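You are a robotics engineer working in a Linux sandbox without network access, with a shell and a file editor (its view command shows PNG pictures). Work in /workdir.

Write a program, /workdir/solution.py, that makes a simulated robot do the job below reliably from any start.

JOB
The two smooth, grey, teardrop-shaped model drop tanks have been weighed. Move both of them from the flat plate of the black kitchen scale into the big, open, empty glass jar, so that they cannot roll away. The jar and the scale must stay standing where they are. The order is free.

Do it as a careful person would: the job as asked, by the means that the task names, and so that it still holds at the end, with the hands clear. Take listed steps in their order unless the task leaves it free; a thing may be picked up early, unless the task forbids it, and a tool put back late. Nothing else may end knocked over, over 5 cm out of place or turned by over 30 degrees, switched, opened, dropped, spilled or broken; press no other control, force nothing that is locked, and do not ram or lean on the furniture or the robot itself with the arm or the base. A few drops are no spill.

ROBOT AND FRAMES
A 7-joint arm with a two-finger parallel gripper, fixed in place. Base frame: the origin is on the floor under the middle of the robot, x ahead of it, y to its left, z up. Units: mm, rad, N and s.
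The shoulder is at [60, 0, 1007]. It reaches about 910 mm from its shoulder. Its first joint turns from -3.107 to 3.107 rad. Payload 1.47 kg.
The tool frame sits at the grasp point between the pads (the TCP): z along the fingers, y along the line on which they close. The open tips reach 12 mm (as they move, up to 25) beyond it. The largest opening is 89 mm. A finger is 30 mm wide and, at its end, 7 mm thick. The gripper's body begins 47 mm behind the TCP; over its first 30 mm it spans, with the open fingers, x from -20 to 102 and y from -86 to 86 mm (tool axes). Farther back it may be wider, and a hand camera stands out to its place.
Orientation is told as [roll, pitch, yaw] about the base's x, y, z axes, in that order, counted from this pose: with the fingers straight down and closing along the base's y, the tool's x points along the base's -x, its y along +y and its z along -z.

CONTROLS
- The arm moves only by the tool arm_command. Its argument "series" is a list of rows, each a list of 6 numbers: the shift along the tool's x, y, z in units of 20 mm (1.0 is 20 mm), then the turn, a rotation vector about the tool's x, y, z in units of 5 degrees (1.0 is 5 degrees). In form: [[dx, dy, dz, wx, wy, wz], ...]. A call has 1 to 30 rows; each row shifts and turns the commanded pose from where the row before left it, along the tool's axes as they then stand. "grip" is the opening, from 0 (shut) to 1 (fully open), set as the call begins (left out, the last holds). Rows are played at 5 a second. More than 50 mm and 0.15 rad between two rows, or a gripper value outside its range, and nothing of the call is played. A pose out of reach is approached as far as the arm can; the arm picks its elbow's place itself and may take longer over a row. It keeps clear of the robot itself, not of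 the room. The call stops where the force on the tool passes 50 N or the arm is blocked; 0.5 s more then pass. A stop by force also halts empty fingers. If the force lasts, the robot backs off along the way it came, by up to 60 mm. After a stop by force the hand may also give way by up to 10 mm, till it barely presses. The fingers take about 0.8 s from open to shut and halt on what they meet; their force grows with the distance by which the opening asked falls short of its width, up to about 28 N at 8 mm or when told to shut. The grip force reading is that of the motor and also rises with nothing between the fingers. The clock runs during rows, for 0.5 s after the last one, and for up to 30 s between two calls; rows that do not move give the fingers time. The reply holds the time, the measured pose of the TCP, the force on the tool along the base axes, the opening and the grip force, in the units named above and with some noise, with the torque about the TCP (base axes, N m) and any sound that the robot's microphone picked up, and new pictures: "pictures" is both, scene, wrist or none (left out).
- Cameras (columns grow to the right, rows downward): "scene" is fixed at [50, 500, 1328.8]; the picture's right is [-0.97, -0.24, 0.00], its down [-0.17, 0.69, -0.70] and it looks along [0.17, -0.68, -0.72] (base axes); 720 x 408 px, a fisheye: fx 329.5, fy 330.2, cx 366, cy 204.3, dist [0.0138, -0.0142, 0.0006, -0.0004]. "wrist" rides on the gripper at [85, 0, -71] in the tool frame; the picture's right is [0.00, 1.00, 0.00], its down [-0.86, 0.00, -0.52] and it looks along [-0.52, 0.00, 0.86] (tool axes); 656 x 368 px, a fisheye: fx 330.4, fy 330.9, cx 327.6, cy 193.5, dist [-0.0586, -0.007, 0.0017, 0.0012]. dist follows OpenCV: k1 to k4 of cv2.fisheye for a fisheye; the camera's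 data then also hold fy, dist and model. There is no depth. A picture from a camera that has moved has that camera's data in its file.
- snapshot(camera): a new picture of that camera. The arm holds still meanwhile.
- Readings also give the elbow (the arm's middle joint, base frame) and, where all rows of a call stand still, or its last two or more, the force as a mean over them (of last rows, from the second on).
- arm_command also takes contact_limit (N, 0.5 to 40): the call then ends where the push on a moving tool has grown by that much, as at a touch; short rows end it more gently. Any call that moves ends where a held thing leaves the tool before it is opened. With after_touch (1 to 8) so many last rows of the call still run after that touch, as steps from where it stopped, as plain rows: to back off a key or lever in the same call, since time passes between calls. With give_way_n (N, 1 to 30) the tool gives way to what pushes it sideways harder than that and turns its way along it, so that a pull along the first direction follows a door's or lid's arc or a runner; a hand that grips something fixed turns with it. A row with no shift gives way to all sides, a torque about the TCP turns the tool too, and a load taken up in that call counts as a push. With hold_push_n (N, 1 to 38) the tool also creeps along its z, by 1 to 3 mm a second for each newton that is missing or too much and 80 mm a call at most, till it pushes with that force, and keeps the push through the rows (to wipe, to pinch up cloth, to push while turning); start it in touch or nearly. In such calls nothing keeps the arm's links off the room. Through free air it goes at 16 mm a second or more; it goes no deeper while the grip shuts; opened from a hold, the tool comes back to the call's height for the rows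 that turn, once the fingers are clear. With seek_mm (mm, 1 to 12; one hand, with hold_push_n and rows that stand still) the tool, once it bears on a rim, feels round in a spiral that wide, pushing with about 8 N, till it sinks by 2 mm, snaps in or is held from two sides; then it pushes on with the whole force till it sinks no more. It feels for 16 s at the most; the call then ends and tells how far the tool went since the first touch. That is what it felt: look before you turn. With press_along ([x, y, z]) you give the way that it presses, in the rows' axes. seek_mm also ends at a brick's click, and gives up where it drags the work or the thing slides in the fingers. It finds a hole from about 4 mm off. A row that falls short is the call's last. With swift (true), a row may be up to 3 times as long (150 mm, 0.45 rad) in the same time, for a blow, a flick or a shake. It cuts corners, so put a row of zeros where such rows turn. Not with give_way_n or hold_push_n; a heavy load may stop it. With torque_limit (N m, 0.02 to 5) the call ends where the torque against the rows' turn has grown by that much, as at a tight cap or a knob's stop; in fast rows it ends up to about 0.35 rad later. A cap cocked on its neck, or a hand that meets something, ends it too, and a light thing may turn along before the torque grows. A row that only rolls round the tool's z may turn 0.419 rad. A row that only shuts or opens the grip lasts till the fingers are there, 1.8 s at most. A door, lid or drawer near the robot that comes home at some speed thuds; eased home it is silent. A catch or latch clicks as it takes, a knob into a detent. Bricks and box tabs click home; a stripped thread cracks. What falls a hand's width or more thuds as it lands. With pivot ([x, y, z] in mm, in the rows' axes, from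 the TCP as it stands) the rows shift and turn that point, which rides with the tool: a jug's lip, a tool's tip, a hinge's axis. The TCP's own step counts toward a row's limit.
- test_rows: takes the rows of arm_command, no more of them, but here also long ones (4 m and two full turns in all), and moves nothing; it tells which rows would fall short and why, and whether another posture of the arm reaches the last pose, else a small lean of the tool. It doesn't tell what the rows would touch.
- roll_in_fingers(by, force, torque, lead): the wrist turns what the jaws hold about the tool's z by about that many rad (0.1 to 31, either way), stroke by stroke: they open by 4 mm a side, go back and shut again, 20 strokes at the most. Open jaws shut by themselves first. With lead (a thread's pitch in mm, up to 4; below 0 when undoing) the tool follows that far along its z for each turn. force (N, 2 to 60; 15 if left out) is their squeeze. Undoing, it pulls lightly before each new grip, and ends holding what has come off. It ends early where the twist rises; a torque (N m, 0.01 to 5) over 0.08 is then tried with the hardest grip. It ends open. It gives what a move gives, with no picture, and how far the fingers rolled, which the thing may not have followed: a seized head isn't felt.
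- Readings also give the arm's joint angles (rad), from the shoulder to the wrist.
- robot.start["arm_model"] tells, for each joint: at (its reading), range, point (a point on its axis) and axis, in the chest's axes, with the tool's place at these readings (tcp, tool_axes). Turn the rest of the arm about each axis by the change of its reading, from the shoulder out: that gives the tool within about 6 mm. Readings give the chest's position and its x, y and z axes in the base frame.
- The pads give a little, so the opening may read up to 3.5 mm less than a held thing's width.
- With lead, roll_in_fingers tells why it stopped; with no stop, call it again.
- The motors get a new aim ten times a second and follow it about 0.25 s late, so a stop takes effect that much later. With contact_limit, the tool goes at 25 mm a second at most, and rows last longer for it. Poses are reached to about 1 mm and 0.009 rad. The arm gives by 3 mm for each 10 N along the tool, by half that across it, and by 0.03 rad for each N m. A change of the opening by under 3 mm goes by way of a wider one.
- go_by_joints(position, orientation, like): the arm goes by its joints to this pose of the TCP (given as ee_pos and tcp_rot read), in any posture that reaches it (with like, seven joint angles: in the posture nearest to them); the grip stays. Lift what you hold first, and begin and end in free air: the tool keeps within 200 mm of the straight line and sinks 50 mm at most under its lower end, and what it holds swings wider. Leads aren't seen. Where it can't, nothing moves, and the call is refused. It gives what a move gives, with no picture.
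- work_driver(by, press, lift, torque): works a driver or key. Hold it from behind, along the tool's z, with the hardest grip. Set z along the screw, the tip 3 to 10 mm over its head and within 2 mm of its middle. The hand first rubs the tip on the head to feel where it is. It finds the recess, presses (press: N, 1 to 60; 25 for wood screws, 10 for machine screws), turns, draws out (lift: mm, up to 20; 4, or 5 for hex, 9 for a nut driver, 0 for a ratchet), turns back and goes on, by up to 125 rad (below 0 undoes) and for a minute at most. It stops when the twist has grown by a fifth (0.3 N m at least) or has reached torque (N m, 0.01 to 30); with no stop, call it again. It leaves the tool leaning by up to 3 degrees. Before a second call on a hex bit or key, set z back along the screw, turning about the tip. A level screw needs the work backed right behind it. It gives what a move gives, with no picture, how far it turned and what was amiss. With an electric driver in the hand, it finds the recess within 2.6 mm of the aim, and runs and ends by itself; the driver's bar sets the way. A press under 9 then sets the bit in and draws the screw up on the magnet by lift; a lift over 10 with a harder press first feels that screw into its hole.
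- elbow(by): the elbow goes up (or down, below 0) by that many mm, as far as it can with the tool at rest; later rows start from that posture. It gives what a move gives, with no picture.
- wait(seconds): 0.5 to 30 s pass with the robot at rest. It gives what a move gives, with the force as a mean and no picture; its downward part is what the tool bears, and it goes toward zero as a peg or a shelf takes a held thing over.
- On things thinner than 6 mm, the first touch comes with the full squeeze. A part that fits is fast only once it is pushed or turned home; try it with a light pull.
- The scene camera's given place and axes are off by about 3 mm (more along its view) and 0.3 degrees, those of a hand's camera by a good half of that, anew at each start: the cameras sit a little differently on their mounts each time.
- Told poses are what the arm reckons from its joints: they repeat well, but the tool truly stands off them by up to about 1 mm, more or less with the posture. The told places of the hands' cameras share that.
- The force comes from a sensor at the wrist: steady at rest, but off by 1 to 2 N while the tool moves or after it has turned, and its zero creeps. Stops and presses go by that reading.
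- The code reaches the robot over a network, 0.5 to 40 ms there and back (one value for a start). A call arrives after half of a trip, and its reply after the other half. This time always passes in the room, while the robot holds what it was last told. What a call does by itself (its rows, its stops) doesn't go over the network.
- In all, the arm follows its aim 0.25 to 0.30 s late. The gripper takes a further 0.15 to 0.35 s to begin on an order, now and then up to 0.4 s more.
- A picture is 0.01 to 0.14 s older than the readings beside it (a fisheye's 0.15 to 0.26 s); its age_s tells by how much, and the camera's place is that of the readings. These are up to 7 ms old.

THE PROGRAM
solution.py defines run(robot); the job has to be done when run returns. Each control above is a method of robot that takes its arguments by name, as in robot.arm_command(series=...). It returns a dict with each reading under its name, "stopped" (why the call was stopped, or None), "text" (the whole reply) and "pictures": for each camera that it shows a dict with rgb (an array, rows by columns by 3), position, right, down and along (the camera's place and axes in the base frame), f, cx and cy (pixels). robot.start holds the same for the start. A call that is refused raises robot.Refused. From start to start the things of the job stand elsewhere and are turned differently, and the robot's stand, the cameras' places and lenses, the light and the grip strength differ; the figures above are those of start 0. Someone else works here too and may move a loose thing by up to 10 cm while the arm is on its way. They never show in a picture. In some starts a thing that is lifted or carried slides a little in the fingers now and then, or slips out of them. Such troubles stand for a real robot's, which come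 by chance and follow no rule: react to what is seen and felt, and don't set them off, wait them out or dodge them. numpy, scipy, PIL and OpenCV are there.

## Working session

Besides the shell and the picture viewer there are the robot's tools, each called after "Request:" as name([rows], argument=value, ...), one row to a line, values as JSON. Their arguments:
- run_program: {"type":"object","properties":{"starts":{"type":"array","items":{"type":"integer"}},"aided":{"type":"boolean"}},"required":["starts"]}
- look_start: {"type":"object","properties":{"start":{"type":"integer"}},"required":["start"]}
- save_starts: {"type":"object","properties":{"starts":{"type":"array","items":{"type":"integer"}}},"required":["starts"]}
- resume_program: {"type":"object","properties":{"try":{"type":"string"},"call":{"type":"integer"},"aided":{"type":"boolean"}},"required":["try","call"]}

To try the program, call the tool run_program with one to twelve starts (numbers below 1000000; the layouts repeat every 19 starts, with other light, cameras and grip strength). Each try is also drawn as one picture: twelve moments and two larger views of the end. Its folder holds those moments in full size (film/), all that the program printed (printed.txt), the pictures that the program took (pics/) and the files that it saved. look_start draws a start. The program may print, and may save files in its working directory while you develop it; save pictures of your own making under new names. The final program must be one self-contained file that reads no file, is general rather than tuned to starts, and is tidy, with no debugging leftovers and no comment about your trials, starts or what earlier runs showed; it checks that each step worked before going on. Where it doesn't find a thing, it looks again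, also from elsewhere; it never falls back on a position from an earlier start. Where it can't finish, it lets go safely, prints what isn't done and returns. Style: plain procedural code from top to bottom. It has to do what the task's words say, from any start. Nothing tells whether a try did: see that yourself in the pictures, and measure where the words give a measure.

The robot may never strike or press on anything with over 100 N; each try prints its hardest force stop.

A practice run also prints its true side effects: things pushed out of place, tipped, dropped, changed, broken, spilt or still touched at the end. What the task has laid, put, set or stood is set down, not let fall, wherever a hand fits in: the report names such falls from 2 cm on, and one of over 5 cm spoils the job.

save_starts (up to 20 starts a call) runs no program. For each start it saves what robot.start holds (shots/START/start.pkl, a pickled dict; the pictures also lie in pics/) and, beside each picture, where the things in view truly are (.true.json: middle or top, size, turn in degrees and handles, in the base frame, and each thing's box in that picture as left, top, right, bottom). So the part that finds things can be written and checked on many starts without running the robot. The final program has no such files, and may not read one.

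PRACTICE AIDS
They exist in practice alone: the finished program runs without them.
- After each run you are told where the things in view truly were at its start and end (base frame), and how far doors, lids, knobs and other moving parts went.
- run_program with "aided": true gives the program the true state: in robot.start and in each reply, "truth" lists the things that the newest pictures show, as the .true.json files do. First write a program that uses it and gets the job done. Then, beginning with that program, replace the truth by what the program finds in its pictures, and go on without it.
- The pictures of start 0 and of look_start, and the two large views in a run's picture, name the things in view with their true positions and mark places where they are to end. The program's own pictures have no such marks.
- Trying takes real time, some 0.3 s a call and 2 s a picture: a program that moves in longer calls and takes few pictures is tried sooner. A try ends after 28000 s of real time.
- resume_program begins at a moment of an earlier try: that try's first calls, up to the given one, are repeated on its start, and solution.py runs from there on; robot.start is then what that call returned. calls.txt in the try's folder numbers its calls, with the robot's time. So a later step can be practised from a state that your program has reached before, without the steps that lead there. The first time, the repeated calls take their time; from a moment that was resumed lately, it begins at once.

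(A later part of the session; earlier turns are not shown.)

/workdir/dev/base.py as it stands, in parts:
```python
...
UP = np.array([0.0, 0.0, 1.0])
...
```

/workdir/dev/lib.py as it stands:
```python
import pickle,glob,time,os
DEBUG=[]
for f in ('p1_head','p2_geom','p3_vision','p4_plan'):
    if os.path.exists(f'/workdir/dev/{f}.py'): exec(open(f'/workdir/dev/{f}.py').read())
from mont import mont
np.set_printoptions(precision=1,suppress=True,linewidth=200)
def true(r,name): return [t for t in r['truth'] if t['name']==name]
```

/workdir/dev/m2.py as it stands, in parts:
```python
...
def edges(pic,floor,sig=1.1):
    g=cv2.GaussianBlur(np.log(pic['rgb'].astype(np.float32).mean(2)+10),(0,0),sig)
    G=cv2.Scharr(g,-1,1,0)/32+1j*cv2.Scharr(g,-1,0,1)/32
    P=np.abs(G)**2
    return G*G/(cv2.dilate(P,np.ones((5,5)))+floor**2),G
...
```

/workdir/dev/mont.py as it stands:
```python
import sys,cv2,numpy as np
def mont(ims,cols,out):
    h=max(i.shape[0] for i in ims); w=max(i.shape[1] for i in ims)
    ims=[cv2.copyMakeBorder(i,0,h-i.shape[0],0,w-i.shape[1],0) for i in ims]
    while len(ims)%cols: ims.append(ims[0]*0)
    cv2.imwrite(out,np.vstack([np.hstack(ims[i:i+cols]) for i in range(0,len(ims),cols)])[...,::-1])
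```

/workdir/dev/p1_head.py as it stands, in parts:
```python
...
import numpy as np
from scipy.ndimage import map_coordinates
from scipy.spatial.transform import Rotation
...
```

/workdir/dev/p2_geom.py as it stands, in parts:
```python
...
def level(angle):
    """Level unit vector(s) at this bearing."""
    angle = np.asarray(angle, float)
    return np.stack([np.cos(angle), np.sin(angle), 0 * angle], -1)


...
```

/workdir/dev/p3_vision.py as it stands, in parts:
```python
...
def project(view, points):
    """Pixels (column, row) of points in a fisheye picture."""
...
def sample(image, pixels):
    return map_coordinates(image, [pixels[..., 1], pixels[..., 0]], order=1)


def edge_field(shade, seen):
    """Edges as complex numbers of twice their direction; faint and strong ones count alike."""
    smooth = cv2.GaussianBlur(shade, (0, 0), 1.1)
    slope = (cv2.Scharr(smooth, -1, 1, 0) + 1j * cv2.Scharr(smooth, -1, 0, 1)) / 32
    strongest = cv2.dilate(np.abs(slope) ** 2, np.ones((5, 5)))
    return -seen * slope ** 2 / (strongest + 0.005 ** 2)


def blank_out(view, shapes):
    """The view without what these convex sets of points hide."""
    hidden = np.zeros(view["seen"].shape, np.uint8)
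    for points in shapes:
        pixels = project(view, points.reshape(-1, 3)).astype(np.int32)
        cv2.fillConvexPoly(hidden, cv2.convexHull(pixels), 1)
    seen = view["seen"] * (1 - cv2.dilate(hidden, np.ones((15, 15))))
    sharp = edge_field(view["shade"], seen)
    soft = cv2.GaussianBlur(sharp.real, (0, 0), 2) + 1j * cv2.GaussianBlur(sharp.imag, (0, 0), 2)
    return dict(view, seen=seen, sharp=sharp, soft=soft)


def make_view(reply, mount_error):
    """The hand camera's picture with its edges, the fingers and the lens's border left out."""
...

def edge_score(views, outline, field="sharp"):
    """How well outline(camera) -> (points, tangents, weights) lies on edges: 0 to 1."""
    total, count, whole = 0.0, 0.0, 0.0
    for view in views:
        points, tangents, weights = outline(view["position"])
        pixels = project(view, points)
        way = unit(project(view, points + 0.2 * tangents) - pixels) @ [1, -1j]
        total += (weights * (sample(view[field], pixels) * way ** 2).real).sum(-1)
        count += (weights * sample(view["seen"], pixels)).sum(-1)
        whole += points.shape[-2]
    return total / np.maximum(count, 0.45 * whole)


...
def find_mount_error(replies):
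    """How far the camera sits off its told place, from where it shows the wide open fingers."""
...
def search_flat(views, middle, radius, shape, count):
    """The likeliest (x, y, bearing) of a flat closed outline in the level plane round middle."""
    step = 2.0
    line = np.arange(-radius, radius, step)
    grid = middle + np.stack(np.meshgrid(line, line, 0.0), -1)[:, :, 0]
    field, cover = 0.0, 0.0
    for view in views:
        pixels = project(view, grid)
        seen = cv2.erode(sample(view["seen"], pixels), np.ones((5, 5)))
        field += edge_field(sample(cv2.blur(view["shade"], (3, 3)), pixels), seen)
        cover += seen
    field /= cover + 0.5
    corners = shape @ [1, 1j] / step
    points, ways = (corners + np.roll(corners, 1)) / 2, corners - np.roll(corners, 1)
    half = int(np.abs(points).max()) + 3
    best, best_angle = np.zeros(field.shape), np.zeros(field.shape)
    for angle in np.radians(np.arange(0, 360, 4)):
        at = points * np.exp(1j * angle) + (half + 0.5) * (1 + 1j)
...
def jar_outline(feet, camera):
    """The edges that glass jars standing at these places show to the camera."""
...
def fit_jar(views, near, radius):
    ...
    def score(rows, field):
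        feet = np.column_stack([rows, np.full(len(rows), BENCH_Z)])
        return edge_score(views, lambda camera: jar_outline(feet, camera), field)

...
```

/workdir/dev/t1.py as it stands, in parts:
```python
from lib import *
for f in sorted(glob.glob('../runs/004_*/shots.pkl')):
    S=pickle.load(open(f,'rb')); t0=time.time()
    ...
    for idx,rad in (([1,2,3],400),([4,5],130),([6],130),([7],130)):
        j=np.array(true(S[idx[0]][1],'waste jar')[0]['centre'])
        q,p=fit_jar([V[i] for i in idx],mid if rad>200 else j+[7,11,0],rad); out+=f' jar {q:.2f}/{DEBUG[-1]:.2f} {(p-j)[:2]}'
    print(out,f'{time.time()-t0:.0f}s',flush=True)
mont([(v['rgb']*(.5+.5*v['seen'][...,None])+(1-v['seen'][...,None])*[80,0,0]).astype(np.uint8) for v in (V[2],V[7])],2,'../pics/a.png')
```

```bash
cd /workdir/dev; python3 - <<'EOF'
s=open('p3_vision.py').read()
s=s.replace('''    strongest = cv2.dilate(np.abs(slope) ** 2, np.ones((5, 5)))
    return -seen * slope ** 2 / (strongest + 0.005 ** 2)
''','''    crisp = cv2.morphologyEx(np.abs(slope), cv2.MORPH_TOPHAT, np.ones((5, 5))) ** 2  # no soft shadows
    strength = crisp / (cv2.dilate(crisp, np.ones((5, 5))) + faintest ** 2)
    return -seen * strength * np.exp(2j * np.angle(slope))
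''').replace('def edge_field(shade, seen):','def edge_field(shade, seen, faintest):')
s=s.replace('''    sharp = edge_field(view["shade"], seen)
    soft = cv2.GaussianBlur(sharp.real, (0, 0), 2) + 1j * cv2.GaussianBlur(sharp.imag, (0, 0), 2)
    return dict(view, seen=seen, sharp=sharp, soft=soft)
''','''    edges = {}
    for faintest in (GLASS, SOLID):
        edges[faintest, "sharp"] = edge_field(view["shade"], seen, faintest)
        edges[faintest, "soft"] = gaussian_filter(edges[faintest, "sharp"], 2)
    return dict(view, seen=seen, edges=edges)
''')
s=s.replace('def edge_score(views, outline, field="sharp"):','def edge_score(views, outline, field="sharp", faintest=SOLID):').replace('sample(view[field], pixels)','sample(view["edges"][faintest, field], pixels)')
s=s.replace('(3, 3)), pixels), seen)','(3, 3)), pixels), seen, SOLID)').replace('jar_outline(feet, camera), field)','jar_outline(feet, camera), field, GLASS)')
open('p3_vision.py','w').write(s)
s=open('p1_head.py').read()
s=s.replace('import map_coordinates','import gaussian_filter, map_coordinates')+'''
# The faintest edges that count, as a change of log brightness per pixel.
GLASS, SOLID = 0.004, 0.025
'''
open('p1_head.py','w').write(s)
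EOF
python3 t1.py
```

```text
start1/ scale [-3.2  0.3] -45.1 tank [-2.  -0.2] 0.1 0.55 0.31 0.30 0.30
      jar 0.46/0.15 [-1.2  0.2] jar 0.38/0.10 [-1.  0.] jar 0.16/0.14 [0.3 1.3] jar 0.21/0.14 [2.2 0.8] 7s
start10 scale [-0.7  1.2] -44.7 tank [-1.5  1.2] 0.1 tank [-1.3  1.3] 0.4 0.73 0.55 0.22 0.16
      jar 0.49/0.15 [-1.2 -0. ] jar 0.40/0.00 [-1.  -0.7] jar 0.30/0.09 [-1.8 -0.2] jar 0.28/0.16 [-1.3  0.3] 9s
start11 scale [-4.3 -0.8] -44.9 tank [-3.1 -1.2] 0.7 tank [-3.2 -0.3] 1.5 0.58 0.46 0.16 0.16
      jar 0.38/0.14 [-1.7  0.5] jar 0.34/0.10 [-1.3 -0.5] jar 0.20/0.15 [-2.  -0.8] jar 0.23/0.19 [ 0.5 -1. ] 9s
start12 scale [-1.8  0.3] -45.0 0.30 0.30 0.24 0.24
      jar 0.44/0.16 [-0.7 -0. ] jar 0.33/0.11 [-0.8  0. ] jar 0.19/0.18 [-2.5  0.5] jar 0.18/0.18 [3. 1.] 8s
start14 scale [-1.3 -0.3] -44.7 tank [-1.2 -0.2] 0.4 tank [-0.7 -0.6] -0.1 0.68 0.53 0.17 0.17
      jar 0.48/0.15 [ 0.2 -0.9] jar 0.37/0.12 [-1.2 -0.7] jar 0.21/0.12 [0.3 0. ] jar 0.25/0.15 [-1.  -0.5] 9s
start17 scale [-3.7 -1.2] -45.6 0.41 0.41 0.40 0.40
      jar 0.24/0.15 [-2.2  0.5] jar 0.32/0.14 [-2.  0.] jar 0.21/0.18 [0.3 0. ] jar 0.27/0.20 [-0.8 -0.2] 8s
start18 scale [-3.  -0.8] -45.3 tank [-1.6 -1.3] 0.3 tank [-1.6 -1.5] -0.3 0.57 0.52 0.16 0.16
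      jar 0.41/0.16 [ 0.2 -0.2] jar 0.36/0.11 [-1.8  0. ] jar 0.24/0.15 [0.5 1.2] jar 0.28/0.23 [-1.2  0. ] 8s
start3/ scale [-2.   1.3] -45.0 tank [-1.3  1.6] -0.1 tank [-1.2  1. ] 0.2 0.72 0.66 0.17 0.16
      jar 0.44/0.15 [-1.2  0.2] jar 0.36/0.05 [-1.3  0.5] jar 0.28/0.16 [-2.5  0.7] jar 0.23/0.19 [-1.2  0.7] 8s
start5/ scale [-1.3  0.3] -45.1 tank [0.8 1.5] -0.4 tank [-1.4  0.8] 0.4 0.47 0.42 0.20 0.19
      jar 0.34/0.16 [-0.5  0.2] jar 0.38/0.11 [-1.  0.] jar 0.16/0.16 [ 26.2 -72.5] jar 0.35/0.27 [0. 0.] 8s
start6/ scale [-0.7 -0. ] -45.1 tank [-1.5 -0.5] 0.3 tank [-1.9 -0.7] 0.4 0.63 0.48 0.14 0.14
      jar 0.38/0.19 [-0.3 -0. ] jar 0.34/0.09 [-0.3 -0.8] jar 0.19/0.12 [-1.2 -0.6] jar 0.21/0.16 [ 3.3 -1. ] 7s
start7/ scale [-2.  1.] -44.7 tank [-1.2  0.2] -0.4 tank [-2.2  1.9] 0.9 0.56 0.45 0.29 0.29
      jar 0.37/0.16 [-0.3 -0. ] jar 0.36/0.13 [0.7 0. ] jar 0.19/0.16 [-0.7  0. ] jar 0.28/0.19 [-0.9  0.8] 7s
start9/ scale [-1.3 -0.7] -45.1 tank [-0.2 -0.2] 0.1 tank [-0.9 -0.6] 0.9 0.63 0.49 0.19 0.19
      jar 0.36/0.18 [ 0.2 -0. ] jar 0.30/0.12 [ 0.3 -0.3] jar 0.20/0.11 [1.8 0. ] jar 0.26/0.15 [ 1.2 -0.5] 7s
```

```bash
cd /workdir/dev; cat > t5.py <<'EOF'
from lib import *
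a=np.radians(np.arange(-180,180,1.)); z=np.arange(80,0,-.5); acc=[];ims=[]; Y=[]
for f in sorted(glob.glob('../runs/004_*/shots.pkl')):
    S=pickle.load(open(f,'rb')); me=find_mount_error([r for n,r in S[1:4]])
    for k in (5,7):
        r=S[k][1]; v=make_view(r,me); j=true(r,'waste jar')[0]
        X=np.array([*j['centre'][:2],740])+34*level(a+np.radians(j['yaw']))+z[:,None,None]*UP
        u=project(v,X); L=np.log(cv2.GaussianBlur(v['rgb'].astype(np.float32),(0,0),1)+10); y=(L[...,0]+L[...,1])/2-L[...,2]
        y-=np.median(y[v['shade']>np.percentile(v['shade'],80)])
        acc.append(sample(y,u)); 
        if k==7: ims.append(cv2.remap(v['rgb'],*u.astype(np.float32).transpose(2,0,1),1)); Y.append(np.repeat(np.clip(acc[-1]*600+30,0,255).astype(np.uint8)[...,None],3,2))
m=np.mean(acc[1::2],0); c=m[70:100].mean(0); i=np.nonzero(c>c.max()/2)[0]; print(i[[0,-1]]-180); c=m[:,i].mean(1); print(z[np.nonzero(c>c.max()/2)[0][[0,-1]]],c.max())
print(np.array([np.median(x[70:100,i]) for x in acc])*100)
mont(ims[:8]+Y[:8],4,'../pics/a.png')
EOF
python3 t5.py
```

```text
[-140  -41]
[56.5 34. ] 0.16091962
[ 8.7 15.5  6.7 14.8  6.  11.3 12.6 18.9  6.9 15.2 19.6 20.9 16.  11.3 17.7 19.9  7.   7.1  5.2  0.   4.1 17.4  3.9 14.1]
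```

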